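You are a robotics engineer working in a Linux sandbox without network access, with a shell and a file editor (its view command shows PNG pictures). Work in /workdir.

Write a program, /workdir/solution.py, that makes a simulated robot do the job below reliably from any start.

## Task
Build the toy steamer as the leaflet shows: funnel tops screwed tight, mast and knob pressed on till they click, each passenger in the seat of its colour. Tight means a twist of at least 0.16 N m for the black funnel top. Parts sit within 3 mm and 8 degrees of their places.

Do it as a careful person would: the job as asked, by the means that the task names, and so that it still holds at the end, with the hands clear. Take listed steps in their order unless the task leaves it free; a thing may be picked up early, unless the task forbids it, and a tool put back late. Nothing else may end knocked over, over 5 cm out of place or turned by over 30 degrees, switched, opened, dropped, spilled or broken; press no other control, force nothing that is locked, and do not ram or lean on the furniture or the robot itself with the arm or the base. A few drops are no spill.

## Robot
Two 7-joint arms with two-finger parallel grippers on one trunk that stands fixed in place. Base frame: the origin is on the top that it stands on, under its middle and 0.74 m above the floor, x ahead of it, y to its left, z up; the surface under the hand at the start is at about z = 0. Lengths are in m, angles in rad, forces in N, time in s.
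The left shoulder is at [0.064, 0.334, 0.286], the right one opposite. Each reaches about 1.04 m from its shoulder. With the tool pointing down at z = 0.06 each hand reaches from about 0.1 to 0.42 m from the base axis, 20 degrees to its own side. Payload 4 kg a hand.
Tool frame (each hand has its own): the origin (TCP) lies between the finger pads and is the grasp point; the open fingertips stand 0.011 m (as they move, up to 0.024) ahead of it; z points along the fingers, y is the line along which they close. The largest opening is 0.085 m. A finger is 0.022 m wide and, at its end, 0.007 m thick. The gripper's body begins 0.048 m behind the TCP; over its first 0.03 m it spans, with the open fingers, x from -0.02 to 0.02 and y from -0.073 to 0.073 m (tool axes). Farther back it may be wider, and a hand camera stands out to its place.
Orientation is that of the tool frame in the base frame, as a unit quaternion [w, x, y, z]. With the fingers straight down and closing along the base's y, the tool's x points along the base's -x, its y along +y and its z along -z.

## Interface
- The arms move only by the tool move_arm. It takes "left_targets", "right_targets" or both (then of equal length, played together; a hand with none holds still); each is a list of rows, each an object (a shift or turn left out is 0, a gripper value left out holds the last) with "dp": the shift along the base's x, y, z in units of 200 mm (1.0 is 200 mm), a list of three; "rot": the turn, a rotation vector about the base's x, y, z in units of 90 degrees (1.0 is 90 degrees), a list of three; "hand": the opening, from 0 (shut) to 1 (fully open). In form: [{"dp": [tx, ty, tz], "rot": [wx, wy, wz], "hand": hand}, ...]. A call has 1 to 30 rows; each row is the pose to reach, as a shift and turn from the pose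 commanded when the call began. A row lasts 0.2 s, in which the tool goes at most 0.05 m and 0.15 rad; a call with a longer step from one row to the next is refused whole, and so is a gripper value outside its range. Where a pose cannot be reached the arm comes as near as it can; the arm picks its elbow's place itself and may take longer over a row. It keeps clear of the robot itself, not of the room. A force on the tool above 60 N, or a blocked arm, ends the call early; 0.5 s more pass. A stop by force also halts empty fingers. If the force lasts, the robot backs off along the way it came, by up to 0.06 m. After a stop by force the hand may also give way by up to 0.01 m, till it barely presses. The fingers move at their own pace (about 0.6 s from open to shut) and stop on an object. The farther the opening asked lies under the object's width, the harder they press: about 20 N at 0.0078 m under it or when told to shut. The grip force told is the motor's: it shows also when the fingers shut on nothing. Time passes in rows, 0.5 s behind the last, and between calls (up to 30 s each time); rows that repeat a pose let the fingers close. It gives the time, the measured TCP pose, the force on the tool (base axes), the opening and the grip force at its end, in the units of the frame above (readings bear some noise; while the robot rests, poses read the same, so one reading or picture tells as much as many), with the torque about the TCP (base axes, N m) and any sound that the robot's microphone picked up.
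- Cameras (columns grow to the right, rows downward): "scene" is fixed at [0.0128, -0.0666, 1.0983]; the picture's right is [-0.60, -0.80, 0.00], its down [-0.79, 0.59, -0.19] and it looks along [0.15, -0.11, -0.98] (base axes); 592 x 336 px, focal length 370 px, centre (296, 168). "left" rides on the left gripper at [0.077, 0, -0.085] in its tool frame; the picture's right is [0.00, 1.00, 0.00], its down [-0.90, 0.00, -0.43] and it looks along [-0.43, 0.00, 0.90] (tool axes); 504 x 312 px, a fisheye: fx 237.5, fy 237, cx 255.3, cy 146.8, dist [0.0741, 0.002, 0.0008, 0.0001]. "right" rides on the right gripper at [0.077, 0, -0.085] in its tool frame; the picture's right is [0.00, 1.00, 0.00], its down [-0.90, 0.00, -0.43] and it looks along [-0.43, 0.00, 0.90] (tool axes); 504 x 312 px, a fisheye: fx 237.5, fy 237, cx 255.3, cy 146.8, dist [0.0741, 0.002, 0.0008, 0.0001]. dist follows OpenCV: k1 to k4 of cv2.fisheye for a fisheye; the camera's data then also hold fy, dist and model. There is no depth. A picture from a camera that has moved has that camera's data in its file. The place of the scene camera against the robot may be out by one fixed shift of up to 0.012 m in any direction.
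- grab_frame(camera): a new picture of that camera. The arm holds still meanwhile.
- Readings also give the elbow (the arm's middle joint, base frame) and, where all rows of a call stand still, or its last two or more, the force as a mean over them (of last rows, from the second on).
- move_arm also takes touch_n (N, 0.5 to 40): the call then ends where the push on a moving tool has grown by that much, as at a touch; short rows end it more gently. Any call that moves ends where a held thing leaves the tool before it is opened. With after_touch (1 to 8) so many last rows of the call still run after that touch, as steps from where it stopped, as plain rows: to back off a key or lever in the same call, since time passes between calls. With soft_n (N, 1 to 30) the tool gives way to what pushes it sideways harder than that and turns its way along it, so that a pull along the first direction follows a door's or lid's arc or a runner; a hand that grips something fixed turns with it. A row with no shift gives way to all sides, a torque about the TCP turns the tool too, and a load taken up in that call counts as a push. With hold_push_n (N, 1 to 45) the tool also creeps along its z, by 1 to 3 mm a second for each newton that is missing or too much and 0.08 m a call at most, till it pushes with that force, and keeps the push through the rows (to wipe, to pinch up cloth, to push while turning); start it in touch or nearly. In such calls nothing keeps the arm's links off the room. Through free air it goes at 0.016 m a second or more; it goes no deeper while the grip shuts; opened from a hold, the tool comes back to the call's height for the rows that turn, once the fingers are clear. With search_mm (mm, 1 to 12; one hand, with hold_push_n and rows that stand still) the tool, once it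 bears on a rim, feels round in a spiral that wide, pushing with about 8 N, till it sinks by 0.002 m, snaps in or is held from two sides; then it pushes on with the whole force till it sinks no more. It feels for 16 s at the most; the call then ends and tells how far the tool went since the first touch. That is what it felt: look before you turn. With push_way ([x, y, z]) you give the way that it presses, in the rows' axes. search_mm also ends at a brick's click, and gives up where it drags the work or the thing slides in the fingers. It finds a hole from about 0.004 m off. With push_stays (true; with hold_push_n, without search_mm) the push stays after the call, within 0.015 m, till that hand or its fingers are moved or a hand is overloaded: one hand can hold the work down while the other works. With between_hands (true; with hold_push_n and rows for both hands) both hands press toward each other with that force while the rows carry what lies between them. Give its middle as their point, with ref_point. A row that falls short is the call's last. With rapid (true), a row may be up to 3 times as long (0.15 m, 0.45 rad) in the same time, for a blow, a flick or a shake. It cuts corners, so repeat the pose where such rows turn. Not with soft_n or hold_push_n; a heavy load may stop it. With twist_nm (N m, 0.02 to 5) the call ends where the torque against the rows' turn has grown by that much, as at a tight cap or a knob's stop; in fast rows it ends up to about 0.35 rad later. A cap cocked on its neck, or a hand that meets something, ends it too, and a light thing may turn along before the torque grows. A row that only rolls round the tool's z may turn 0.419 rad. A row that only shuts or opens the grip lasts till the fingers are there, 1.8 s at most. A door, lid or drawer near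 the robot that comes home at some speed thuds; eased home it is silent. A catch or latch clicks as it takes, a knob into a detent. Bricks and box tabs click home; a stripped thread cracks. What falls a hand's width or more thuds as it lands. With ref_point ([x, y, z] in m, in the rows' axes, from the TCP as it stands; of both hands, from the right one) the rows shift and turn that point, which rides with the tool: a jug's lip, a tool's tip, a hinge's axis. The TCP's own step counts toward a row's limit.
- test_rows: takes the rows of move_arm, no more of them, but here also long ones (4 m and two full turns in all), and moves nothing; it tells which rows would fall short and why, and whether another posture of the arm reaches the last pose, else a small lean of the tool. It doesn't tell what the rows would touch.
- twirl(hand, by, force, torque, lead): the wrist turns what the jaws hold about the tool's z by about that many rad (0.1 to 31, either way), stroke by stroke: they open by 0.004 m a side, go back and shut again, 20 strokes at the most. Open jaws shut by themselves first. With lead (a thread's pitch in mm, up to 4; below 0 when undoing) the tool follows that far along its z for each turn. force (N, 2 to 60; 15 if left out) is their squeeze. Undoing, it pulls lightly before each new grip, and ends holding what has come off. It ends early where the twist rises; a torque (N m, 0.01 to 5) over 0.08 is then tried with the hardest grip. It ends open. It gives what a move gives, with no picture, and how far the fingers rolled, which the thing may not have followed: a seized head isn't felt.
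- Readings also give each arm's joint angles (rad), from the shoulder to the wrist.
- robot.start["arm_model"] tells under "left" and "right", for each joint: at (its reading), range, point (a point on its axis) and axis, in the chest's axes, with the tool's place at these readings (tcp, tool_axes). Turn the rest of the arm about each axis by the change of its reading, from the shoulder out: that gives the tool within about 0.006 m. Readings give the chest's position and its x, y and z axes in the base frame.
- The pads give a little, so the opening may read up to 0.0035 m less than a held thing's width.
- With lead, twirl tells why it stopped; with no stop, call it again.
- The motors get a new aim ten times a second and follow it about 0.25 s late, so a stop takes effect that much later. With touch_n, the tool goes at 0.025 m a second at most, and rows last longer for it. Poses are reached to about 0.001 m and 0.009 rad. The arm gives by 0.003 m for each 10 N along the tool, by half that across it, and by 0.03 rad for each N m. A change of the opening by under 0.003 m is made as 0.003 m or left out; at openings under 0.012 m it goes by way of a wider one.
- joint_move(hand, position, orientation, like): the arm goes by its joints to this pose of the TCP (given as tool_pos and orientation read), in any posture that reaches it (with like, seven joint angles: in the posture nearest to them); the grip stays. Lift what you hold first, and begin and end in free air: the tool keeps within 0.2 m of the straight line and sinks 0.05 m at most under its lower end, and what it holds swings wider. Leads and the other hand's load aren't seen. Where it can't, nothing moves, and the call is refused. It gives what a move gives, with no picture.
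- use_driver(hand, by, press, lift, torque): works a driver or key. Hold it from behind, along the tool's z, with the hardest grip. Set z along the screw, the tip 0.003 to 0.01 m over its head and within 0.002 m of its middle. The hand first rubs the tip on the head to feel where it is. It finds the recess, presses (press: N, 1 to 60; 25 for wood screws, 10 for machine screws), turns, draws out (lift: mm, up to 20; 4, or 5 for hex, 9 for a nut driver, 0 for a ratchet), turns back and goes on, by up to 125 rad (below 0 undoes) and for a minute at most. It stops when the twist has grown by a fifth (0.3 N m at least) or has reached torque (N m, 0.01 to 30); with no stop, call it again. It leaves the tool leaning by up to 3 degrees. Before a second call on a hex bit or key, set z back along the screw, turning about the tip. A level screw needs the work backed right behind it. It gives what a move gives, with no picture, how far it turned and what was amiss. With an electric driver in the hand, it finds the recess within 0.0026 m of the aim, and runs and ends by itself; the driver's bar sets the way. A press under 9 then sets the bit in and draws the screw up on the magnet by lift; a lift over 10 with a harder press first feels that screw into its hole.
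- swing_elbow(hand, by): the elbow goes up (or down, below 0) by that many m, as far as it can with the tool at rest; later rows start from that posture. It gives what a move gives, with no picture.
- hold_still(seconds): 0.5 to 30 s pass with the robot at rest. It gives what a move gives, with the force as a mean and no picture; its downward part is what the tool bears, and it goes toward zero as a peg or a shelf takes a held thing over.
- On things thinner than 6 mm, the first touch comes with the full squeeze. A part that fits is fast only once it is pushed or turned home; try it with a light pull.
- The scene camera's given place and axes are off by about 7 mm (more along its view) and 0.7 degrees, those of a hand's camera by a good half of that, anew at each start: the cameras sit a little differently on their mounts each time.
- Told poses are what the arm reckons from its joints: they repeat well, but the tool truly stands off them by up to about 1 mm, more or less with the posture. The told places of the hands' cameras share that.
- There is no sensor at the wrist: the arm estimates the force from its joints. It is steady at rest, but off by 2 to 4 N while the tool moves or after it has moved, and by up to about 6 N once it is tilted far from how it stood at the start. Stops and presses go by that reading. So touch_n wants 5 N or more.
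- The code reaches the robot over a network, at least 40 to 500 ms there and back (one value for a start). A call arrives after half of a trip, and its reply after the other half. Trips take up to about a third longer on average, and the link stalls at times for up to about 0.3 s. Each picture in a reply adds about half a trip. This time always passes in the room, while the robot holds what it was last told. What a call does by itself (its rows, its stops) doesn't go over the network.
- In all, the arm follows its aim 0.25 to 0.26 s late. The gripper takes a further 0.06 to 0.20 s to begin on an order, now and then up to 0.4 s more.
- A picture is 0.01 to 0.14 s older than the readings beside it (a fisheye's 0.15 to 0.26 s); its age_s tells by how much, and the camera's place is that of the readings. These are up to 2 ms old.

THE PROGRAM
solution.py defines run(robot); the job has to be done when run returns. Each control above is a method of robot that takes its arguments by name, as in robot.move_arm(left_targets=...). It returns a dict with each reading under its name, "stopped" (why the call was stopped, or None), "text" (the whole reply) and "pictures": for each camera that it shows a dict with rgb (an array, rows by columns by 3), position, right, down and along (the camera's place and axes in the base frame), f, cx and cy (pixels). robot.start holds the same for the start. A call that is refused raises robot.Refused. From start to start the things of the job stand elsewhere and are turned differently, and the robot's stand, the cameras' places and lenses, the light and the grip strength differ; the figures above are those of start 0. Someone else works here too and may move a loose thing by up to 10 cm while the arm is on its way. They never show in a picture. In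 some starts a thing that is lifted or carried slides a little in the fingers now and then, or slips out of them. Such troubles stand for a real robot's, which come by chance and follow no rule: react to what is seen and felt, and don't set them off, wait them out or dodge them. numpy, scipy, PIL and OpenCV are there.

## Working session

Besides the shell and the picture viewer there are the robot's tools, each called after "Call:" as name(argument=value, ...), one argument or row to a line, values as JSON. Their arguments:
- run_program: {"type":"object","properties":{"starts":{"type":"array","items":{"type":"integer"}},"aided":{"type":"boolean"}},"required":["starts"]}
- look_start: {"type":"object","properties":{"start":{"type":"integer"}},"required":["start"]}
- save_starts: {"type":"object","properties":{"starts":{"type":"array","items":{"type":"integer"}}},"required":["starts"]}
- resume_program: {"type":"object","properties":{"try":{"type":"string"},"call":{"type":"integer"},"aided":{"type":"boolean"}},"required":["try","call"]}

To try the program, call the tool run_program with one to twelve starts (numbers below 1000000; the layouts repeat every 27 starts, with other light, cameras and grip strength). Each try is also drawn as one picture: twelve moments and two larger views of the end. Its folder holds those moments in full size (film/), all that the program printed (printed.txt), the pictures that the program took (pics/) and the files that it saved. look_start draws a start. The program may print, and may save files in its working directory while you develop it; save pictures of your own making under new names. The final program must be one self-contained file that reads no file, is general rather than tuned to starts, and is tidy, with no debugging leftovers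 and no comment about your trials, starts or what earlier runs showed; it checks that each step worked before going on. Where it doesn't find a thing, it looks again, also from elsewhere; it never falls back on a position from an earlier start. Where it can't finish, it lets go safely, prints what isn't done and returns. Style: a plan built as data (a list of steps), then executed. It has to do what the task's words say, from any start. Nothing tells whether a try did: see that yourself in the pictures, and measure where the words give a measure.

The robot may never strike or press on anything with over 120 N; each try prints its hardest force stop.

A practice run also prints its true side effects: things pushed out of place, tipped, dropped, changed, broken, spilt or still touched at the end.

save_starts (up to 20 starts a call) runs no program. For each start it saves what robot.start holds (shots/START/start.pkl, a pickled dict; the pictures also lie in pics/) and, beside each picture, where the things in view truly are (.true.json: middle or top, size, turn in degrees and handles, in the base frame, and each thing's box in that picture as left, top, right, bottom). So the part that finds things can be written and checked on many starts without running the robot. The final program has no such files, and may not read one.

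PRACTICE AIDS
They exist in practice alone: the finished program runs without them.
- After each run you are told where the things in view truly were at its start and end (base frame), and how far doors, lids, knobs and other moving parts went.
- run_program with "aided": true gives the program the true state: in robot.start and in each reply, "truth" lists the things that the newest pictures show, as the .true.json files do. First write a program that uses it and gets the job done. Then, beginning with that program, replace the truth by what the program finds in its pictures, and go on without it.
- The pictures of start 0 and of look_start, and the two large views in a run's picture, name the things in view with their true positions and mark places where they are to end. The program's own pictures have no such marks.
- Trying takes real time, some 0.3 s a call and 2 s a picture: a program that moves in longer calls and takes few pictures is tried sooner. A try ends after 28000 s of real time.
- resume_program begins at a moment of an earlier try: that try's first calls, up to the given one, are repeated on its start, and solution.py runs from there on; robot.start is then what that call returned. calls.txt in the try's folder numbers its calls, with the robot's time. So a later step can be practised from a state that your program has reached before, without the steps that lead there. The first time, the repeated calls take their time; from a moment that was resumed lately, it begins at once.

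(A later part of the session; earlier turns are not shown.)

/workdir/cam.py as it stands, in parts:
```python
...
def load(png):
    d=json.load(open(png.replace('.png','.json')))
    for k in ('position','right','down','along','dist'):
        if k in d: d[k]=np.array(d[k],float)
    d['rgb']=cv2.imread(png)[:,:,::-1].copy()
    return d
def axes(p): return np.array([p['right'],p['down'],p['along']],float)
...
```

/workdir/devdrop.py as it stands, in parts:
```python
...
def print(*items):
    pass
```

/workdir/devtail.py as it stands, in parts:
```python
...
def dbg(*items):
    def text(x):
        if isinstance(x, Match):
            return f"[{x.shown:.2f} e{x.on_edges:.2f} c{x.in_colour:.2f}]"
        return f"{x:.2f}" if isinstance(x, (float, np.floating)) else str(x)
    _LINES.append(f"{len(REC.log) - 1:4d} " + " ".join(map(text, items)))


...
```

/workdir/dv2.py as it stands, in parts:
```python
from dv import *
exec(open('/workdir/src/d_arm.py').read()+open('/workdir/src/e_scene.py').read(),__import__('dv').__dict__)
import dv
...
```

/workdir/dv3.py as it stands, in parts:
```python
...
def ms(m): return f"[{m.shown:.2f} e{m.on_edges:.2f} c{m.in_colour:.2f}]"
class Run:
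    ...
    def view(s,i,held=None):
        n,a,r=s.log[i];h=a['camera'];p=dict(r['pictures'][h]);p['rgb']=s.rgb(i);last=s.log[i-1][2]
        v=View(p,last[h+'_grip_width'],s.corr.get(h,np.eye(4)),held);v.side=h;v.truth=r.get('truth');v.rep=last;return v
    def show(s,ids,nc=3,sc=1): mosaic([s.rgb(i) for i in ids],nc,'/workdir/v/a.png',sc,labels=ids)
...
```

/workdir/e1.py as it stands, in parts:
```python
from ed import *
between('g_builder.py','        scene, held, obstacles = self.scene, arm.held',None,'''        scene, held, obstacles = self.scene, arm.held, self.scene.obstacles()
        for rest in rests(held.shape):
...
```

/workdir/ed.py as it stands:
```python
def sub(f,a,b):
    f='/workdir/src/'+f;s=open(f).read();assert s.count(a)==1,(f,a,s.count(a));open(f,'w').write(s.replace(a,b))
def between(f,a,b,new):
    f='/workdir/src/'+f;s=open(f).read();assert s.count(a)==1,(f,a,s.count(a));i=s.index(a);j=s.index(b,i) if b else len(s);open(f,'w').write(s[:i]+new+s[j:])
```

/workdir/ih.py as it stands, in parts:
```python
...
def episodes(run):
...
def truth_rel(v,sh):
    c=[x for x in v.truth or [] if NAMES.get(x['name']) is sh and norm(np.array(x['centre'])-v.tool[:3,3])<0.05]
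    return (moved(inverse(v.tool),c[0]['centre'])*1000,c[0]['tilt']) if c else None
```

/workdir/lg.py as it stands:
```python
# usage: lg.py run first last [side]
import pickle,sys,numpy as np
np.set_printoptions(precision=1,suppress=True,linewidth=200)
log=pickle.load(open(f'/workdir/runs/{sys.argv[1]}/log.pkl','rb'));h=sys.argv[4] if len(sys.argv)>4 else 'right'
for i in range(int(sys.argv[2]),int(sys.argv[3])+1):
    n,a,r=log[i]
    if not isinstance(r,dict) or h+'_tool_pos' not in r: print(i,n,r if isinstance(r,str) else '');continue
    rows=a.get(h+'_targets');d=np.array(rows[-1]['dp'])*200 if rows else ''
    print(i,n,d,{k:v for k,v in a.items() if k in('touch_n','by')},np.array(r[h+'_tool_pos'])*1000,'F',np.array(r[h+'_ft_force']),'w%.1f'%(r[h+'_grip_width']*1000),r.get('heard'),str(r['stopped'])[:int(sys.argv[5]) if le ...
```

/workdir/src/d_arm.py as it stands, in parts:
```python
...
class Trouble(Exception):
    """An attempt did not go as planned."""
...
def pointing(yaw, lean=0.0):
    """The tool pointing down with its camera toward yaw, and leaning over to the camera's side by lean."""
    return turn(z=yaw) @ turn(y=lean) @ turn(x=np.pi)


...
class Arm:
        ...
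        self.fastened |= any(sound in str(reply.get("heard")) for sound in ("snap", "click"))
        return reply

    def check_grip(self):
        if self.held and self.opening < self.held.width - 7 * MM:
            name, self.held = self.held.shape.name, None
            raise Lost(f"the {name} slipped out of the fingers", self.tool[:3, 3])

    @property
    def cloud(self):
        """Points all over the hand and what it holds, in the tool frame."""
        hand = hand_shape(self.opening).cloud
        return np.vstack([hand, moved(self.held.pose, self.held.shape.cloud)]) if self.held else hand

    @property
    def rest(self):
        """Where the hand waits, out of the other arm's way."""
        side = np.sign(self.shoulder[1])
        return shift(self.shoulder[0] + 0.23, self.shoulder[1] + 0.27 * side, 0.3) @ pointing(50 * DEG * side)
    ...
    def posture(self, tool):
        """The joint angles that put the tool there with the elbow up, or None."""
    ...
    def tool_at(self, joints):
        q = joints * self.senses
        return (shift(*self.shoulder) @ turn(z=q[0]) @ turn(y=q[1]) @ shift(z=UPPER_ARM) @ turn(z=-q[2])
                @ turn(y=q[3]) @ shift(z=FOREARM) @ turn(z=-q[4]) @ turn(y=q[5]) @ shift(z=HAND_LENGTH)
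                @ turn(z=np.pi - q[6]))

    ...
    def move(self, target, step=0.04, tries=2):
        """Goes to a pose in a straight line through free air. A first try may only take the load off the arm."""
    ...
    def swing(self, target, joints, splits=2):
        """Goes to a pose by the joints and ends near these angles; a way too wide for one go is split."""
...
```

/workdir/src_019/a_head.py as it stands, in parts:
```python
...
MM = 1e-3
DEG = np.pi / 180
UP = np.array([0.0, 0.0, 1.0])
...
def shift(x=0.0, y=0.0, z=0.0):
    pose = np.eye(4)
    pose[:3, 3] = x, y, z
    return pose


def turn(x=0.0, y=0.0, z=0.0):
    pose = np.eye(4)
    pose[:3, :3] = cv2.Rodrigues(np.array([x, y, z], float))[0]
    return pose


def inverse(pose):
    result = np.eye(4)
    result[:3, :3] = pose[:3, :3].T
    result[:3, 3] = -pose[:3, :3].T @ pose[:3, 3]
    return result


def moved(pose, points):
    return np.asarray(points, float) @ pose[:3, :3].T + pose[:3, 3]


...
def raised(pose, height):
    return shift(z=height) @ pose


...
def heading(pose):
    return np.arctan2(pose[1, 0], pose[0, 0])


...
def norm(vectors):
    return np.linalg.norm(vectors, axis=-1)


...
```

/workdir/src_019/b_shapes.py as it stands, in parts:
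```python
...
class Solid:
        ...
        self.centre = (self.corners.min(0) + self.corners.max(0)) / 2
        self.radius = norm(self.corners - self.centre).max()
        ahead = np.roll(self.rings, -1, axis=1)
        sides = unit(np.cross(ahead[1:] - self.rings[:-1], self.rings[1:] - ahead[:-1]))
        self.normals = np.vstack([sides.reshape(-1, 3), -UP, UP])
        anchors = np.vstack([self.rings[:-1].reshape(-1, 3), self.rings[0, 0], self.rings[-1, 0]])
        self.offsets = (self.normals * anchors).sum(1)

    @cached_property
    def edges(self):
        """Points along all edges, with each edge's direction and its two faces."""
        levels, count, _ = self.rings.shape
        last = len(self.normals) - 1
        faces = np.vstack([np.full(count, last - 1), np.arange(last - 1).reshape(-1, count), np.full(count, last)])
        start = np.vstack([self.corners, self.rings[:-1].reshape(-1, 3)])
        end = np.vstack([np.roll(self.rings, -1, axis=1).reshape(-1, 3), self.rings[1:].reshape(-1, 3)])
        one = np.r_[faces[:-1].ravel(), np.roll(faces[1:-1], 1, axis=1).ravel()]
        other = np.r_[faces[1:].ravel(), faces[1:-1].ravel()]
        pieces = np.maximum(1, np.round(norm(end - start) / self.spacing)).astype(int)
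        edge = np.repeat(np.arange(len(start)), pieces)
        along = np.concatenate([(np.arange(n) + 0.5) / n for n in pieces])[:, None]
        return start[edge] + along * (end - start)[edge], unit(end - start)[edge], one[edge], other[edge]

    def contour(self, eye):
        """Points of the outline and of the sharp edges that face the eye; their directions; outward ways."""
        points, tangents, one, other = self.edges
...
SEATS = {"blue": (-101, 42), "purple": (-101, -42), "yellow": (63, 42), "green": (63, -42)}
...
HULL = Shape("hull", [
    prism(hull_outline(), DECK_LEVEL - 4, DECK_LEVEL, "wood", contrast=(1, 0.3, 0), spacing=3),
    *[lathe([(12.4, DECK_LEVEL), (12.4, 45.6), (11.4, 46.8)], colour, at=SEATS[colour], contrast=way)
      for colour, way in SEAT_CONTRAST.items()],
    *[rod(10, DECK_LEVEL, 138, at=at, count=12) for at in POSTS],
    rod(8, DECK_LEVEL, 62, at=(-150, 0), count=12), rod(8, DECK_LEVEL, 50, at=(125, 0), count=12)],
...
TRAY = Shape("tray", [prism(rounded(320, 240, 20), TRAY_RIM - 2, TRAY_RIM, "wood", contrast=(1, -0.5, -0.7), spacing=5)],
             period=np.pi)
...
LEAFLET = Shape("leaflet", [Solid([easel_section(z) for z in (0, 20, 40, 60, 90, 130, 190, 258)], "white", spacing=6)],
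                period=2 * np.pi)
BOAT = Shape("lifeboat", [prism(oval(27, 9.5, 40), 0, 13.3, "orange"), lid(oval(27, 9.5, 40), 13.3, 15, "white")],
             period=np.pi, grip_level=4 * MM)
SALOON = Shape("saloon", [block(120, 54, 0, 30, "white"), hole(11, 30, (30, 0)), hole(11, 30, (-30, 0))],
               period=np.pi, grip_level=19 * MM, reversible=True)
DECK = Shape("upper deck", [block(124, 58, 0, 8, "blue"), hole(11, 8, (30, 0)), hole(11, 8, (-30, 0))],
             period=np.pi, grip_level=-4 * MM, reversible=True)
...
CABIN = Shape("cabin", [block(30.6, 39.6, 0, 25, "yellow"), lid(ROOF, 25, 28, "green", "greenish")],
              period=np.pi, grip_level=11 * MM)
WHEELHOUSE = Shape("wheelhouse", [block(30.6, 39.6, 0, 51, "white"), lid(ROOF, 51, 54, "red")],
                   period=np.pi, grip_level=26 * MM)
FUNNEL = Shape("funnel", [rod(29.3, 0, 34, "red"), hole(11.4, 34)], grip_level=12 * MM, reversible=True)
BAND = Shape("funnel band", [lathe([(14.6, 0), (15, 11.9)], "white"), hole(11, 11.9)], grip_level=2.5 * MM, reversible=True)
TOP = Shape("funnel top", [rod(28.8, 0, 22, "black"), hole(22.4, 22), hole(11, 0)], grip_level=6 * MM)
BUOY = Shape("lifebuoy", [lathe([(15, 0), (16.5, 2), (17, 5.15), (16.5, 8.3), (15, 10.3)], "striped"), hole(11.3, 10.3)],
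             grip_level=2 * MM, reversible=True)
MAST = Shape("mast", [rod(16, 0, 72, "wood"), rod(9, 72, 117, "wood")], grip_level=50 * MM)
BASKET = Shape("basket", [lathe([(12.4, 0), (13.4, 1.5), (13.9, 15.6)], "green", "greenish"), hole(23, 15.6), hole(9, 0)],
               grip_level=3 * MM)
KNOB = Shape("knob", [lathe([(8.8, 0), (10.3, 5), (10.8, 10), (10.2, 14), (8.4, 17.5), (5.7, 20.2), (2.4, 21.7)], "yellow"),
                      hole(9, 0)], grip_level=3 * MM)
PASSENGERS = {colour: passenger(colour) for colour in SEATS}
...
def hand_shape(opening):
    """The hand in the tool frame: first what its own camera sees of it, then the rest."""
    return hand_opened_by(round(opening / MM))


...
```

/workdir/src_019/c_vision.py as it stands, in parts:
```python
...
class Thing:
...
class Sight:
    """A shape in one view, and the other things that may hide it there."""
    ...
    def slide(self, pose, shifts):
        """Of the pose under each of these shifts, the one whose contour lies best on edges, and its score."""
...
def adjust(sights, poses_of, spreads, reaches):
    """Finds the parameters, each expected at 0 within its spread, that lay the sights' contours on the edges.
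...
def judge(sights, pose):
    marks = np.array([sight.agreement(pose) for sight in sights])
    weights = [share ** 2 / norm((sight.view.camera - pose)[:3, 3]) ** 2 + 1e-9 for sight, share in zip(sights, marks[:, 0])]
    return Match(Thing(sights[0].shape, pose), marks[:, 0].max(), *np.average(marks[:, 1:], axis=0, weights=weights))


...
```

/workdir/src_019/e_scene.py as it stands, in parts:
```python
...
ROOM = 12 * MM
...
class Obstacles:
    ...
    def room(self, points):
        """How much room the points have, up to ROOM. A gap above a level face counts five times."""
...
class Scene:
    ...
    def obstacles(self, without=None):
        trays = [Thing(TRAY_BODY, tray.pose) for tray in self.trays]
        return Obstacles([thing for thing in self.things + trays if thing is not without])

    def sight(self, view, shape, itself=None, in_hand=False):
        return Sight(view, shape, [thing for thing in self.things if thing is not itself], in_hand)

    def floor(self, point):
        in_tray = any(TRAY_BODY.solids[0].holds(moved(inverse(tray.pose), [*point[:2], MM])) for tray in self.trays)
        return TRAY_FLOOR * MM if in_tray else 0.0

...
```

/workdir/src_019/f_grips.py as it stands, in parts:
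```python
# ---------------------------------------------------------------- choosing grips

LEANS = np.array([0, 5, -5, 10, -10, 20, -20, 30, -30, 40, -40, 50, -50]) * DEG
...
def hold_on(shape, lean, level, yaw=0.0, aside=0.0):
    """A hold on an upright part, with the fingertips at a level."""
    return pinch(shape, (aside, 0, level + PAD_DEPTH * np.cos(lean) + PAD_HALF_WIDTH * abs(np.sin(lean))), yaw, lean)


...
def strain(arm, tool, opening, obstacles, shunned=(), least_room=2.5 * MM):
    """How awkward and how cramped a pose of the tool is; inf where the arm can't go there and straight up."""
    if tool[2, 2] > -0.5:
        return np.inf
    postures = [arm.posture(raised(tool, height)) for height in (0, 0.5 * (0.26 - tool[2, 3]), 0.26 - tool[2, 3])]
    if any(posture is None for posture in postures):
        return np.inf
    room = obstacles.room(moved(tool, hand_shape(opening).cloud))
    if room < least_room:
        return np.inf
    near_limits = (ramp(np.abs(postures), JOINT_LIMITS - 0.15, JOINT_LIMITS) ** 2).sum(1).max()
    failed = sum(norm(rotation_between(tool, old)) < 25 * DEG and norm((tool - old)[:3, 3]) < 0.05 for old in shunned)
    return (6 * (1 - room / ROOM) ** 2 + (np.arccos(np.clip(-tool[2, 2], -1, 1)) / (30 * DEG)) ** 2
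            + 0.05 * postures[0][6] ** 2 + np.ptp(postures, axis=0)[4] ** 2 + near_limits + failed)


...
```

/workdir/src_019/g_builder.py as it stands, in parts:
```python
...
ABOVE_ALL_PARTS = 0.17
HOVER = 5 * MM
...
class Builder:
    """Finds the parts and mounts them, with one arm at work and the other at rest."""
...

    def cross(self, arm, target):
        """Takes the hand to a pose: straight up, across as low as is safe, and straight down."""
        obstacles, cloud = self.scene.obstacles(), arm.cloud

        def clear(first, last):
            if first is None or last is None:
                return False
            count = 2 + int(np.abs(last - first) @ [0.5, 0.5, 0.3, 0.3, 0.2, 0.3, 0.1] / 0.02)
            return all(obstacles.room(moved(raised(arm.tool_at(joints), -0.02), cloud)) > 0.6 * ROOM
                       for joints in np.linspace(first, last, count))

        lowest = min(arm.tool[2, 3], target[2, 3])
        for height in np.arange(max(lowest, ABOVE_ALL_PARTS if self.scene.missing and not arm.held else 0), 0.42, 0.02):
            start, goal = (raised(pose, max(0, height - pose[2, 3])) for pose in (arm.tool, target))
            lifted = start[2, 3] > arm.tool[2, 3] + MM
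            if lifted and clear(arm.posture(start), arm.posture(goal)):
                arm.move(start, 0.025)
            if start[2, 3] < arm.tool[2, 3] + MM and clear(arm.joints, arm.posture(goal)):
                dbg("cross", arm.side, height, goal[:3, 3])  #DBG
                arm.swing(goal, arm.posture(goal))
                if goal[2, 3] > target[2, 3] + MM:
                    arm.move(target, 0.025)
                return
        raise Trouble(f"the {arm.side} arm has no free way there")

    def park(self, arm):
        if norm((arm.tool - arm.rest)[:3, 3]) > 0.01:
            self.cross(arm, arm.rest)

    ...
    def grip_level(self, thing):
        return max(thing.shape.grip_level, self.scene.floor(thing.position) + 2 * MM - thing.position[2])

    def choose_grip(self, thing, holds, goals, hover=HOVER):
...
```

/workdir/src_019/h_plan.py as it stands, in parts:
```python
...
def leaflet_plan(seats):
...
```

```bash
cd /workdir && cat > t23.py <<'E'
exec(open('dv3.py').read())
R=Run('019_start18')
print(R.frames[-30:])
R.show([447,451,455,459,464,477],3)
for i in (447,451,455,459,464,477):
    print(i,[ (x['centre'],x['tilt']) for x in R.log[i][2]['truth'] if 'mast' in x['name']], R.log[i-1][2]['right_tool_pos'])
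E
python t23.py; python lg.py 019_start18 459 476 right 50; grep -h "gripped" runs/01[79]_*/dbg.txt | awk '{gsub(/[\[\]]/," ");if ($3>1.2||$3<-1.2) print}' | head -40
```

```text
[367, 371, 381, 385, 389, 393, 397, 401, 411, 416, 420, 424, 428, 432, 438, 443, 447, 451, 455, 459, 464, 477, 482, 485, 488, 491, 495, 499, 503, 509]
447 [] [0.454, -0.6176, 0.162]
451 [] [0.4543, -0.6183, 0.0818]
455 [] [0.3083, -0.3238, 0.1763]
459 [] [0.3096, -0.324, 0.1377]
464 [] [0.3092, -0.3244, 0.1332]
477 [] [0.3142, -0.3238, 0.208]
459 grab_frame 
460 move_arm [-0.7 -0.4 -0.5] {} [ 309.2 -324.8  137.7] F [0.  0.6 0.9] w15.7 None None
461 move_arm [ -0.  -0. -15.] {'touch_n': 6} [ 309.6 -324.3  128.1] F [-0.6 -0.6  1.5] w15.7 None stopped in row 4 (right hand): the force on the to
462 move_arm [0. 0. 5.] {} [ 309.4 -324.4  133.3] F [-1.1 -1.  -0.8] w15.7 None None
463 hold_still  {} [ 309.2 -324.4  133.2] F [-1.1 -1.  -0.8] w15.7 None None
464 grab_frame 
465 move_arm [0.  0.1 0.4] {} [ 309.2 -324.4  133.2] F [-1.1 -1.  -0.8] w15.7 None None
466 move_arm [ -0.   -0.  -10.7] {'touch_n': 6} [ 309.5 -324.6  128.1] F [-0.5 -0.2  1.6] w15.7 None stopped in row 3 (right hand): the force on the to
467 move_arm [0 0 0] {} [ 311.6 -324.1  124.2] F [-1.2  1.6  8.3] w16.0 None None
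468 move_arm [0.  0.  4.8] {} [ 310.8 -325.   126.2] F [-0.2 -0.4  0.4] w16.0 None None
469 hold_still  {} [ 310.8 -324.9  126.2] F [-0.2 -0.4  0.4] w16.0 None None
470 move_arm [ -0.  -0. -10.] {'touch_n': 25} [ 314.2 -323.9  122.4] F [ 1.4  0.9 14.5] w16.0 None None
471 move_arm [0. 0. 0.] {} [ 313.9 -324.   122.3] F [-1.   0.7 -0.4] w23.5 None None
472 hold_still  {} [ 314.  -324.   122.4] F [-1.1  0.7 -0.4] w23.5 None None
473 move_arm [ 0.   0.  85.6] {} [ 310.6 -324.4  202. ] F [-0.7  0.7 -0.4] w23.5 None None
474 hold_still  {} [ 310.5 -324.4  201.9] F [-0.6  0.7 -0.4] w23.5 None None
475 move_arm [3.5 0.4 6.1] {} [ 314.2 -323.7  208. ] F [-0.2  1.5 -0.2] w23.5 None None
476 hold_still  {} [ 314.2 -323.8  208. ] F [-0.2  1.4 -0.2] w23.5 None None
 267 gripped  -1.84 -0.09 -0.     0.56 e0.93 c0.96 
 334 gripped  -1.67 -0.26  0.     0.64 e0.94 c0.91 
 412 gripped  -2.4  -0.18 -0.     0.58 e0.69 c0.75 
 267 gripped  -2.66 -0.17 -0.01   0.54 e0.88 c0.99 
 334 gripped  -2.43  0.27 -0.     0.64 e0.90 c0.64 
 426 gripped  -1.29 -0.02  0.     0.58 e0.72 c0.72 
 267 gripped  -1.7  -0.23 -0.01   0.56 e0.86 c0.98 
 324 gripped   3.46 -0.26 -0.     0.64 e0.92 c0.78 
 278 gripped  -2.71 -0.01  0.     0.50 e0.87 c0.97 
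 307 gripped  -1.21  0.21  0.     0.62 e0.87 c0.61 
 335 gripped  1.8  0.28 0.     0.64 e0.91 c0.69 
 451 gripped  -5.51  0.01  0.     0.48 e0.53 c0.44 
 337 gripped  -1.37 -0.04  0.     0.62 e0.88 c0.74 
 315 gripped  -1.58 -0.55 -0.     0.64 e0.93 c0.76 
```

View /workdir/v/a.png

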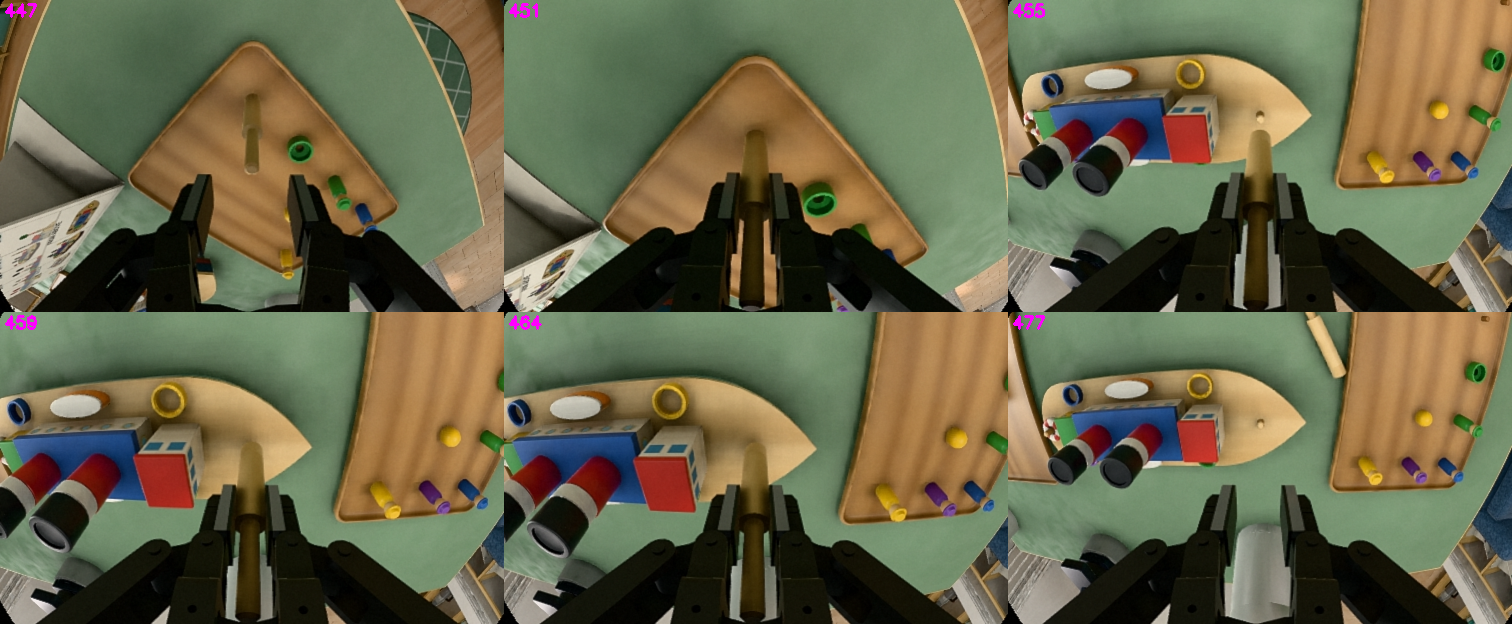

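```bash
cd /workdir && ls shots | tr '\n' ' '; python - <<'E'
import json,glob
for s in range(27):
    fs=glob.glob(f'/workdir/shots/{s}/pics/*scene*.true.json')
    if not fs: continue
    t=json.load(open(fs[0]));t=t if isinstance(t,list) else t.get('things',t)
    print(s,[([round(1000*v) for v in x['centre'][:2]]) for x in t if x['name']=='red funnel'],[[round(1000*v) for v in x['centre'][:2]] for x in t if 'hull' in x['name']],end=' | ')
E
grep -h REFUSED runs/01[6789]_*/dbg.txt | cut -c6-250 | sort | uniq -c | sort -rn | head; grep -h " survey " runs/019_start9/dbg.txt; nproc
```

```text
0 1 10 11 12 13 14 15 16 17 18 19 2 20 21 22 23 24 25 26 27 28 29 3 4 5 6 7 8 9 0 [[225, 267], [225, 195]] [[307, -154]] | 1 [[128, 247], [225, 195]] [[313, -164]] | 2 [[125, 235], [225, 195]] [[300, -150]] | 3 [[99, 221], [225, 145]] [[300, -200]] | 4 [[124, 227], [225, 195]] [[314, -165]] | 5 [[153, 358], [225, 245]] [[300, -100]] | 6 [[99, 238], [225, 195]] [[300, -150]] | 7 [[211, 346], [225, 245]] [[300, -100]] | 8 [[199, 265], [72, 225]] [[306, -165]] | 9 [[225, 267], [2, 228]] [[310, -165]] | 10 [[26, 191], [225, 195]] [[300, -150]] | 11 [[204, 283], [135, 202]] [[307, -155]] | 12 [[210, 260], [225, 195]] [[300, -150]] | 13 [[205, 278], [225, 195]] [[313, -161]] | 14 [[200, 290], [225, 195]] [[300, -150]] | 15 [[200, 289], [225, 195]] [[310, -163]] | 16 [[225, 267], [225, 195]] [[300, -150]] | 17 [[126, 269], [225, 195]] [[308, -154]] | 18 [[225, 217], [83, 151]] [[300, -200]] | 19 [[150, 308], [225, 195]] [[309, -177]] | 20 [[71, 220], [225, 195]] [[300, -150]] | 21 [[32, 196], [225, 195]] [[313, -177]] | 22 [[213, 294], [225, 195]] [[300, -150]] | 23 [[225, 317], [225, 245]] [[300, -100]] | 24 [[225, 217], [225, 145]] [[306, -212]] | 25 [[225, 267], [225, 195]] [[300, -150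]] | 26 [[225, 267], [225, 195]] [[300, -150]] |       3 REFUSED joint_move it found no way there; nothing moved
  53 survey {'blue': (-101, 42), 'purple': (-101, -42), 'yellow': (63, 42), 'green': (63, -42)} [array([340.39, 194.24,   0.  ]), array([ 340.82, -495.34,    0.  ]), array([ 571.07, -150.62,    0.  ])]
2
```

```bash
cd /workdir && cat > off.py <<'E'
# offline harness: nominal scene + arms, no robot
exec(open('/workdir/dv3.py').read())
_start=pickle.load(open('/workdir/shots/25/start.pkl','rb'))
class FakeRobot:
    start=_start
    class Refused(Exception): pass
R90=turn(z=-np.pi/2)
def nominal(dy=0.0,done=0,hull=(0.3,-0.15,-90)):
    plan=leaflet_plan(SEATS);B=Builder(FakeRobot(),[s.part for s in plan]);S=B.scene;B.seats=SEATS
    P=lambda x,y,z=5:shift(x*MM,y*MM+dy,z*MM)@R90
    S.hull=Thing(HULL,shift(hull[0],hull[1]+dy)@turn(z=hull[2]*DEG))
    S.trays=[Thing(TRAY,shift(0.34,y+dy)) for y in (0.195,-0.495)]
    S.fixtures.append(Thing(LEAFLET,shift(0.571,-0.15+dy)))
    L=[(BOAT,292,124),(BOAT,292,207),(SALOON,455,195),(DECK,370,195,13),(CABIN,292,277),(WHEELHOUSE,452,-423),(FUNNEL,225,195),(FUNNEL,225,267),(BAND,304,-423),(BAND,378,-423),(TOP,378,-495),(TOP,452,-495),(BUOY,225,123),(MAST,452,-567),(BASKET,378,-567),(KNOB,304,-495),
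       (PASSENGERS['blue'],230,-567),(PASSENGERS['purple'],230,-495),(PASSENGERS['yellow'],230,-423),(PASSENGERS['green'],304,-567)]
    for k,(st,l) in enumerate(zip(plan,L)):
        assert st.part is l[0]
        if k<done: S.mounted.append(Thing(st.part,S.hull.pose@st.seat))
        else: S.loose.append(Thing(l[0],P(*l[1:])))
    for a in B.arms: a.aim=a.measured=a.rest;a.joints=a.posture(a.rest)
    return B,plan
E
grep " seen " runs/019_start16/dbg.txt | head -22 | cut -c6-60; cat > t24.py <<'E'
exec(open('off.py').read())
for xy in [(2,228),(26,191),(150,308),(32,196)]:
    B,plan=nominal(done=7);S=B.scene;th=S.loose[0];th.pose=shift(xy[0]*MM,xy[1]*MM,0);st=plan[7]
    g=B.choose_grip(th,[hold_on(FUNNEL,l,0.012) for l in LEANS],[S.hull.pose@st.seat],st.travel+HOVER);a=g.arm
    t=raised(th.pose@g.spin@g.hold,0.12);ob=S.obstacles();cl=hand_shape(0.085).cloud
    print(xy,a.posture(t),a.joints)
    for h in (0,0.06,0.12,0.2):
        q=a.posture(raised(t,h))
        print(h,None if q is None else np.array([ob.room(moved(raised(a.tool_at(j),-0.02),cl))*1000 for j in np.linspace(a.joints,q,20)]).round())
E
python t24.py
```

```text
seen upper deck [370.17 195.58  16.67] 0.00 [1.00 e1.00
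seen funnel band [ 377.41 -422.9    10.95] 0.00 [1.00 e
seen funnel band [ 377.41 -422.9    10.95] 0.00 [0.00 e
seen knob [ 303.29 -494.46   15.85] 0.00 [1.00 e0.97 c0
seen funnel [225.73 195.79  22.  ] 0.00 [1.00 e0.97 c0.
seen funnel [225.74 195.8   22.  ] 0.00 [0.00 e0.00 c0.
seen funnel [225.73 195.8   22.  ] 0.00 [0.00 e0.00 c0.
seen funnel [225.74 195.79  22.  ] 0.00 [0.00 e0.00 c0.
seen funnel band [ 303.5  -422.68   10.95] 0.00 [1.00 e
seen funnel [225.73 267.84  22.  ] 0.00 [1.00 e0.96 c0.
seen saloon [455.11 195.57  19.68] 0.00 [1.00 e0.92 c0.
seen purple passenger [ 229.15 -494.67   29.5 ] 0.00 [1
seen funnel top [ 450.99 -494.88   16.  ] 0.00 [1.00 e0
seen funnel top [ 451.   -494.88   16.  ] 0.00 [0.00 e0
seen mast [ 451.15 -566.61   63.5 ] 0.00 [1.00 e0.79 c1
seen basket [ 377.24 -567.02   12.8 ] 0.00 [1.00 e0.77 
seen wheelhouse [ 451.13 -422.73   32.  ] 0.00 [1.00 e0
seen lifeboat [291.96 207.78  12.5 ] 0.00 [1.00 e0.83 c
seen lifeboat [291.96 207.78  12.5 ] 0.00 [0.00 e0.00 c
seen lifeboat [292.11 124.44  12.5 ] 0.00 [1.00 e0.81 c
seen lifebuoy [131.53 239.07   5.15] 0.00 [1.00 e0.72 c
seen yellow passenger [ 229.65 -422.47   29.5 ] 0.00 [1
(2, 228) [ 2.24  0.26 -0.    2.31  0.06  1.09  0.07] [-0.87  0.13 -0.    1.74 -0.    1.27 -0.01]
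0 [ 12.  12.  12.  12.  12.  12.  12.  12.  12.  12.  12.  12.  12.  12.  12. -24. -32. -33.  -8.  12.]
0.06 [ 12.  12.  12.  12.  12.  12.  12.  12.  12.  12.  12.  12.  12.  12.  12. -21. -33. -32.  -7.  12.]
0.12 [ 12.  12.  12.  12.  12.  12.  12.  12.  12.  12.  12.  12.  12.  12.  12. -21. -33. -30.  -6.  12.]
0.2 [ 12.  12.  12.  12.  12.  12.  12.  12.  12.  12.  12.  12.  12.  12.  12. -21. -32. -30.  -5.  12.]
(26, 191) [ 1.4   0.28 -0.    2.29 -0.2   1.08 -0.22] [-0.87  0.13 -0.    1.74 -0.    1.27 -0.01]
0 [12. 12. 12. 12. 12. 12. 12. 12. 12. 12. 12. 12. 12. 12. 12. 12. 12. 12. 12. 12.]
0.06 [12. 12. 12. 12. 12. 12. 12. 12. 12. 12. 12. 12. 12. 12. 12. 12. 12. 12. 12. 12.]
0.12 [12. 12. 12. 12. 12. 12. 12. 12. 12. 12. 12. 12. 12. 12. 12. 12. 12. 12. 12. 12.]
0.2 [12. 12. 12. 12. 12. 12. 12. 12. 12. 12. 12. 12. 12. 12. 12. 12. 12. 12. 12. 12.]
(150, 308) [ 0.25  0.23 -0.    2.37  0.    1.06  0.  ] [-0.87  0.13 -0.    1.74 -0.    1.27 -0.01]
0 [12. 12. 12. 12. 12. 12. 12. 12. 12. 12. 12. 12. 12. 12. 12. 12. 12. 12. 12. 12.]
0.06 [12. 12. 12. 12. 12. 12. 12. 12. 12. 12. 12. 12. 12. 12. 12. 12. 12. 12. 12. 12.]
0.12 [12. 12. 12. 12. 12. 12. 12. 12. 12. 12. 12. 12. 12. 12. 12. 12. 12. 12. 12. 12.]
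0.2 [12. 12. 12. 12. 12. 12. 12. 12. 12. 12. 12. 12. 12. 12. 12. 12. 12. 12. 12. 12.]
(32, 196) [ 1.38  0.27 -0.    2.31 -0.19  1.07 -0.2 ] [-0.87  0.13 -0.    1.74 -0.    1.27 -0.01]
0 [12. 12. 12. 12. 12. 12. 12. 12. 12. 12. 12. 12. 12. 12. 12. 12. 12. 12. 12. 12.]
0.06 [12. 12. 12. 12. 12. 12. 12. 12. 12. 12. 12. 12. 12. 12. 12. 12. 12. 12. 12. 12.]
0.12 [12. 12. 12. 12. 12. 12. 12. 12. 12. 12. 12. 12. 12. 12. 12. 12. 12. 12. 12. 12.]
0.2 [12. 12. 12. 12. 12. 12. 12. 12. 12. 12. 12. 12. 12. 12. 12. 12. 12. 12. 12. 12.]
```

```bash
cd /workdir && python - <<'E'
from ed import *
between('g_builder.py','    def cross(self','    def park(','''    def cross(self, arm, target):
        """Takes the hand to a pose: straight up, across by the joints, and straight down."""
        way = way_across(arm, target, self.scene.obstacles(), ABOVE_ALL_PARTS if self.scene.missing and not arm.held else 0)
        try:
            if not way:
                raise Trouble(f"the {arm.side} arm has no free way there")
            start, stations, goal = way
            dbg("cross", arm.side, start[2, 3], len(stations), goal[:3, 3])  #DBG
            if start[2, 3] > arm.tool[2, 3] + MM:
                arm.move(start, 0.025)
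            for joints in stations:
                arm.swing(arm.tool_at(joints), joints)
            arm.swing(goal, arm.posture(goal))
            if goal[2, 3] > target[2, 3] + MM:
                arm.move(target, 0.025)
        except Trouble:
            self.shunned.append(target)
            raise

''')
sub('f_grips.py','''# ---------------------------------------------------------------- choosing grips
''','''# ---------------------------------------------------------------- choosing ways

CRUISE_LEVEL = 0.26
SAG = 0.02


def way_across(arm, target, obstacles, lowest):
    """A way for the hand to a pose, as low as is safe: a pose over the start, postures to pass, a pose over the target."""
    cloud = arm.cloud

    def room(joints):
        return obstacles.room(moved(raised(arm.tool_at(joints), -SAG), cloud))

    def clear(first, last, margin):
        count = 2 + int(np.abs(last - first) @ [0.5, 0.5, 0.3, 0.3, 0.2, 0.3, 0.1] / 0.02)
        return all(room(joints) > margin for joints in np.linspace(first, last, count))

    def ends(height):
        start, goal = (raised(pose, max(0, height - pose[2, 3])) for pose in (arm.tool, target))
        return start, arm.posture(start) if start[2, 3] > arm.tool[2, 3] + MM else arm.joints, arm.posture(goal), goal

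    for height in np.arange(max(lowest, min(arm.tool[2, 3], target[2, 3], CRUISE_LEVEL)), CRUISE_LEVEL + 0.1, 0.02):
        start, first, last, goal = ends(height)
        if first is not None and last is not None and clear(first, last, 0.6 * ROOM):
            return start, [], goal
    start, first, last, goal = ends(CRUISE_LEVEL)
    if first is None or last is None:
        return None
    margin = min(0.6 * ROOM, room(first) - MM, room(last) - MM)
    unvisited = sorted((joints for joints in arm.stations if room(joints) >= ROOM),
                       key=lambda joints: norm(joints - first) + norm(joints - last))
    ways = [[first]]
    for way in ways:
        if clear(way[-1], last, margin):
            return start, way[1:], goal
        reached = [clear(way[-1], joints, margin if len(way) == 1 else 0.6 * ROOM) for joints in unvisited]
        ways += [way + [joints] for joints, free in zip(unvisited, reached) if free]
        unvisited = [joints for joints, free in zip(unvisited, reached) if not free]
    return None


# ---------------------------------------------------------------- choosing grips
''')
sub('f_grips.py','''    postures = [arm.posture(raised(tool, height)) for height in (0, 0.5 * (0.26 - tool[2, 3]), 0.26 - tool[2, 3])]
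''','''    postures = [arm.posture(raised(tool, share * (CRUISE_LEVEL - tool[2, 3]))) for share in (0, 0.5, 1)]
''')
sub('d_arm.py','''    @property
    def tool(self):
''','''    @cached_property
    def stations(self):
        """Postures all round the shoulder, by which the hand can make a detour."""
        postures = [self.posture(shift(*self.shoulder[:2]) @ turn(z=side) @ shift(radius, 0, 0.3) @ pointing(0, lean))
                    for side in np.arange(-160, 161, 20) * DEG for radius in (0.15, 0.22, 0.32) for lean in (0, 25 * DEG)]
        return [posture for posture in postures if posture is not None]

    @property
    def tool(self):
''')
E
cat > t25.py <<'E'
# fetch of a stray part from anywhere: grip + ways
exec(open('off.py').read())
import sys
rng=np.random.default_rng(int(sys.argv[1]));N=int(sys.argv[2]);bad=0;T=[];n=0
while n<N:
    k=int(rng.choice([0,4,6,7,8,10,12,14,15,16]));B,plan=nominal(rng.choice([-0.05,0,0.05]),done=k);S=B.scene;st=plan[k];th=S.loose[0]
    side=rng.choice([1,1,-1]);xy=np.array([rng.uniform(-0.05,0.25),side*rng.uniform(0.08,0.5)])
    th.pose=shift(*xy,S.floor(xy))@turn(z=rng.uniform(-np.pi,np.pi))
    if norm(xy-[0.064,side*0.334])<0.088 or norm(xy)<0.11 or S.obstacles(without=th).room(moved(raised(th.pose,0.003),th.shape.cloud))<-0.002: continue
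    n+=1;t0=time.time()
    g=B.choose_grip(th,[hold_on(th.shape,l,B.grip_level(th)) for l in (LEANS[:1] if st.finish=='screw' else LEANS)],[S.hull.pose@st.seat],st.travel+HOVER)
    if not g: print('nogrip',th.shape.name,(xy*1000).round());continue
    a=g.arm;t=raised(th.pose@g.spin@g.hold,0.11);res=[]
    for frm in (a.rest,raised(g.goal@g.hold,0.07)):
        a.aim=frm;a.joints=a.posture(frm);w=way_across(a,t,S.obstacles(),0);res.append(None if not w else len(w[1]))
    S.loose.remove(th);a.held=Thing(th.shape,inverse(g.hold));a.opening=a.held.width;a.aim=raised(t,-0.08);a.joints=a.posture(a.aim)
    w=way_across(a,raised(g.goal@g.hold,st.travel+0.05),S.obstacles(),0);res.append(None if not w else len(w[1]))
    T.append(time.time()-t0)
    if None in res or max(res)>1: print(th.shape.name,(xy*1000).round(),a.side,res,round(T[-1],1))
print(np.mean(T),np.max(T))
E
python t25.py 1 100 & python t25.py 2 100; wait
```

```text
nogrip funnel top [140. 486.]
nogrip funnel top [  87. -457.]
nogrip funnel top [157. 313.]
nogrip funnel top [145. 480.]
nogrip funnel top [ 41. 233.]
nogrip funnel top [184. 381.]
nogrip funnel top [  24. -465.]
nogrip funnel top [-24. 252.]
nogrip funnel top [ -37. -377.]
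nogrip lifeboat [246. 340.]
nogrip lifeboat [181. 294.]
3.6061497672220293 23.083462715148926
nogrip lifeboat [ 111. -218.]
nogrip lifeboat [ 79. 444.]
nogrip lifeboat [ 106. -210.]
nogrip funnel top [  13. -460.]
nogrip funnel top [ 152. -320.]
basket [-15. 231.] left [1, 2, 1] 40.9
nogrip lifeboat [  -3. -242.]
nogrip funnel top [198. 421.]
nogrip lifeboat [ -2. 266.]
nogrip lifeboat [ 57. 477.]
nogrip lifeboat [ 32. 200.]
nogrip funnel top [ 248. -385.]
nogrip funnel top [225. 439.]
nogrip lifeboat [  -9. -413.]
knob [-42. 151.] left [1, 2, 2] 36.7
nogrip basket [ 164. -364.]
funnel [-28. 109.] left [1, 1, 2] 25.7
nogrip funnel top [231. 328.]
nogrip lifeboat [250. 280.]
4.559974116938455 40.86886763572693
```

```bash
cd /workdir && cat ih.py t21.py; cat slides.py; python slides.py $(ls runs | grep ^019) | tail -30
```

```text
exec(open('dv3.py').read())
ALL={s.name:s for s in [BOAT,SALOON,DECK,CABIN,WHEELHOUSE,FUNNEL,BAND,TOP,BUOY,MAST,BASKET,KNOB,*PASSENGERS.values()]}
NAMES.update({'wooden mast':MAST,'yellow knob':KNOB,'striped lifebuoy':BUOY,'black funnel top':TOP})
def episodes(run):
    R=Run(run);eps=[];lean=None;second=False
    for l in R.dbg:
        w=l.split()
        if len(w)<2: continue
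        if w[1]=='grip':
            if not second: lean=float(w[w.index('lean')+1])
            second=not second
        elif w[1]=='look': name=l.split('look ')[1].split(' [')[0]
        elif w[1]=='gripped': eps.append([ALL[name],lean,[int(w[0])]])
        elif w[1]=='in' and eps and eps[-1][2][-1]!=int(w[0]): eps[-1][2].append(int(w[0]))
    return R,[e for e in eps if abs(abs(e[1])-45)>1]
def truth_rel(v,sh):
    c=[x for x in v.truth or [] if NAMES.get(x['name']) is sh and norm(np.array(x['centre'])-v.tool[:3,3])<0.05]
    return (moved(inverse(v.tool),c[0]['centre'])*1000,c[0]['tilt']) if c else None
exec(open('ih.py').read())
def free(sight,pose,sl=True):
    axes=turn(z=heading(sight.view.tool))[:3,:3]
    p0=pose
    if sl: pose,_=sight.slide(pose,np.outer(np.arange(-12,13),MM*UP))
    ch=adjust([sight],lambda v:[shift(*axes@v)@pose],[6*MM,.4*MM,6*MM],(3,2,1.5,1.5,1.5))
    m=judge([sight],shift(*axes@ch)@pose);return axes.T@(m.thing.pose-p0)[:3,3]*1000,m
rows={}
for run in sys.argv[1:]:
    R,eps=episodes(run)
    for sh,lean,ids in eps:
        held=Thing(sh,inverse(hold_on(sh,lean*DEG,sh.grip_level)))
        v=R.view(ids[0])
        def sight(v):
            h=[x for x in v.truth if 'hull' in x['name']]
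            return Sight(v,sh,[Thing(HULL,shift(*h[0]['centre'][:2])@turn(z=h[0]['yaw']*DEG))] if h else [],True)
        held.pose=fit_in_hand(sight(v),held,False);t0=truth_rel(v,sh);d0,m0=free(sight(v),v.tool@held.pose,False)
        for i in ids[1:3]:
            v=R.view(i);d,m=free(sight(v),v.tool@held.pose);t=truth_rel(v,sh)
            tr=(held.pose[:3,:3].T@(t[0]-t0[0])) if t and t0 else np.full(3,np.nan)
            rows.setdefault(sh.name.split()[-1],[]).append([d0[0],d[0],d[0]-d0[0]])
            if norm(d-d0)>2.5 and norm(d)>2.5 or norm(tr)>2.2: print(run,i,sh.name,lean,d,d-d0,ms(m),'truth',tr,t and t[1])
for k,r in rows.items(): r=np.array(r);print(k,len(r),'med',np.median(r,0),'mad',np.median(abs(r-np.median(r,0)),0)*1.5,'90%',np.percentile(abs(r),90,axis=0))
# usage: slides.py run...  : prints changes of the held part relative to the tool, and moves of loose things, from the truth
exec(open('dv3.py').read())
def tool(r,h):
    w,x,y,z=r[h+'_orientation'];T=shift(*r[h+'_tool_pos']);T[:3,:3]=Rotation.from_quat([x,y,z,w]).as_matrix();return T
for run in sys.argv[1:]:
    log=pickle.load(open(f'/workdir/runs/{run}/log.pkl','rb'));prev={};print('--',run)
    for i,(n,a,r) in enumerate(log):
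        if not isinstance(r,dict) or 'left_tool_pos' not in r: continue
        for h in ('left','right'):
            T=tool(r,h);cur=None
            if r[h+'_gripper_force']>5 and r[h+'_grip_width']>0.008:
                c=[x for x in r.get('truth',[]) if norm(np.array(x['centre'])-T[:3,3])<0.05 and 'hull' not in x['name']]
                if c:
                    x=min(c,key=lambda x:norm(np.array(x['centre'])-T[:3,3]));cur=(x['name'],moved(inverse(T),x['centre'])*1000,x['tilt'])
            p=prev.get(h)
            if p and cur and p[0]==cur[0] and (norm(p[1]-cur[1])>1.7 or abs(p[2]-cur[2])>1.5): print(i,n,h,cur[0],'slid',cur[1]-p[1],'tilt',p[2],cur[2],'lean',round(np.arcsin(-T[2,0])/DEG))
            if p and not cur and r[h+'_gripper_force']>5 or 'left the' in str(r.get('stopped')): print(i,n,h,'lost',p and p[0],T[:3,3]*1000,r[h+'_grip_width'],r.get('stopped'),r.get('heard'),[(x['centre'],x['tilt'],x['yaw']) for x in r.get('truth',[]) if p and x['name']==p[0]])
            prev[h]=cur
-- 019_start10
-- 019_start12
132 move_arm left white saloon block slid [-0.4  -0.51  2.3 ] tilt 0 0 lean 0
157 joint_move left blue upper deck slid [0.2  0.29 3.2 ] tilt 0 0 lean 0
305 move_arm right white funnel band slid [ 1.34 -0.37 -0.32] tilt 0 2 lean 5
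-- 019_start13
-- 019_start15
308 joint_move right white funnel band slid [-0.17 -0.1  -3.5 ] tilt 0 0 lean 0
344 move_arm right white funnel band slid [ 0.41  0.46 -0.3 ] tilt 2 0 lean 0
427 move_arm left striped lifebuoy slid [ 0.3  -0.43  0.1 ] tilt 1 3 lean 20
-- 019_start16
-- 019_start18
-- 019_start19
114 move_arm left orange lifeboat slid [-0.26 -0.21 -2.  ] tilt 0 0 lean -1
-- 019_start21
-- 019_start22
495 move_arm right green lookout basket slid [ 0.82 -0.7  -0.2 ] tilt 0 2 lean 0
500 move_arm right green lookout basket slid [0.12 1.07 0.6 ] tilt 2 0 lean 0
-- 019_start23
-- 019_start7
-- 019_start9
87 joint_move left orange lifeboat slid [-0.57  0.24  1.6 ] tilt 0 0 lean 0
```

```bash
cd /workdir && cat > t26.py <<'E'
exec(open('ih.py').read())
def two(sight,held,lifted):
    tool=sight.view.tool;expected,axes=tool@held.pose,turn(z=heading(tool))[:3,:3]
    def refined(pose,spreads):
        change=adjust([sight],lambda v:[shift(*axes@v)@pose],np.array(spreads)*MM,(3,2,1.5,1.5));return judge([sight],shift(*axes@change)@pose)
    sp=(0.1,0.4,5) if lifted else (2,0.4,0.05)
    A=refined(expected,(0.1,0.4,0.1));B=refined(sight.slide(expected,np.outer(np.arange(-12,13)*MM,UP if lifted else axes[:,0]))[0],sp)
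    return [(m,axes.T@(m.thing.pose-expected)[:3,3]*1000) for m in (A,B)]
for run in sys.argv[1:]:
    R,eps=episodes(run)
    for sh,lean,ids in eps:
        held=Thing(sh,inverse(hold_on(sh,lean*DEG,sh.grip_level)))
        for k,i in enumerate(ids[:2]):
            v=R.view(i);h=[x for x in v.truth if 'hull' in x['name']]
            s=Sight(v,sh,[Thing(HULL,shift(*h[0]['centre'][:2])@turn(z=h[0]['yaw']*DEG))] if h else [],True)
            (A,a),(B,b)=two(s,held,k>0);t=truth_rel(v,sh)
            tr=held.pose[:3,:3].T@(t[0]-moved(held.pose,sh.middle)*1000) if t else None
            if norm(b[[0,2]])>1.5: print(run[4:],i,sh.name[-6:],lean,'L' if k else 'G',b[[0,2]].round(1),'gain %.2f'%(B.score-A.score),ms(A)[6:-1],'>',ms(B)[6:-1],None if tr is None else tr[[0,2]].round(1))
            held.pose=inverse(v.tool)@(B if B.score>A.score+0.03 else A).thing.pose
E
python t26.py $(ls runs | grep ^017) > o1.txt & python t26.py $(ls runs | grep ^019) > o2.txt; wait; cat o1.txt o2.txt
```

```text
start11 316 l band 5.0 L [0.  3.2] gain 0.63 e0.19 c0.92 > e0.80 c0.96 [0.4 4. ]
start14 267 funnel 20.0 G [-1.9 -0. ] gain 0.45 e0.49 c0.96 > e0.93 c0.96 [-0.4  0. ]
start14 386 el top -0.0 L [-0.   2.4] gain 0.28 e0.49 c1.00 > e0.76 c1.00 None
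start25 72 feboat -0.0 L [ 0.  -3.7] gain 0.20 e0.63 c1.00 > e0.84 c0.98 [ 2.  -0.1]
start25 300 l band 5.0 G [ 4.2 -0. ] gain 0.70 e0.30 c0.72 > e0.90 c0.88 [ 3.9 -0.3]
start25 334 l band -0.0 G [-1.7 -0. ] gain 0.55 e0.40 c0.89 > e0.94 c0.91 [-1.1  0.7]
start3 579 senger 5.0 L [-0. -2.] gain 0.52 e0.30 c0.63 > e0.72 c0.79 [ 0.  -1.8]
start12 159 r deck -0.0 L [-0.1 -4.3] gain 0.27 e0.49 c0.94 > e0.76 c0.94 [-1.2 -3.5]
start12 412 febuoy 20.0 G [-2.4 -0. ] gain 0.34 e0.39 c0.71 > e0.70 c0.75 None
start12 613 senger -0.0 G [11.4  0. ] gain 0.15 e0.13 c0.31 > e0.29 c0.30 [ -0.8 -24.6]
start13 267 funnel 20.0 G [-2.7 -0. ] gain 0.51 e0.37 c0.99 > e0.88 c0.99 [-2.5  0.5]
start13 614 senger -0.0 G [11.1 -0. ] gain 0.13 e0.12 c0.34 > e0.28 c0.30 [  0.1 -24.7]
start13 618 senger -0.0 L [-0.  10.7] gain 0.05 e0.29 c0.46 > e0.40 c0.35 [-12.2 -25. ]
start15 310 l band -0.0 L [-0.   3.5] gain 0.52 e0.18 c0.78 > e0.67 c0.83 [-1.   3.6]
start15 334 l band -0.0 G [-2.4 -0. ] gain 0.71 e0.23 c0.55 > e0.89 c0.64 [-1.9  0.1]
start15 626 senger -0.0 G [12. -0.] gain 0.20 e0.10 c0.31 > e0.32 c0.28 [  0.1 -24.7]
start16 267 funnel 20.0 G [-1.7 -0. ] gain 0.29 e0.56 c0.98 > e0.86 c0.98 [-0.9  0. ]
start16 324 l band -0.0 G [ 3.5 -0. ] gain 0.82 e0.14 c0.71 > e0.92 c0.78 [ 3.9 -0.3]
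start16 613 senger -0.0 G [12.2 -0. ] gain 0.08 e0.22 c0.34 > e0.30 c0.33 [  1.1 -24.4]
start18 278 funnel 10.0 G [-2.7  0. ] gain 0.70 e0.18 c0.96 > e0.87 c0.97 [-1.2 -0. ]
start18 335 l band -0.0 G [1.8 0. ] gain 0.49 e0.42 c0.70 > e0.91 c0.69 [2.  0.5]
start18 451 mast 5.0 G [-5.6  0. ] gain -0.12 e0.69 c0.33 > e0.52 c0.44 None
start18 503 mast -0.0 G [-3.4  0. ] gain 0.08 e0.44 c0.89 > e0.48 c0.96 None
start22 633 senger -0.0 G [11.7 -0. ] gain 0.19 e0.15 c0.36 > e0.34 c0.36 [  0.5 -24.5]
start22 637 senger -0.0 L [0.  2.4] gain 0.01 e0.31 c0.57 > e0.35 c0.52 [-11.9 -24.8]
start23 315 l band 10.0 G [-1.6 -0. ] gain 0.52 e0.43 c0.74 > e0.93 c0.76 [-2.2 -0.1]
start23 375 el top -0.0 L [-0.   1.5] gain 0.17 e0.48 c1.00 > e0.64 c1.00 None
start9 90 feboat -0.0 L [ 0.1 -1.6] gain 0.17 e0.77 c0.96 > e0.92 c0.95 [-0.5 -1.9]
```

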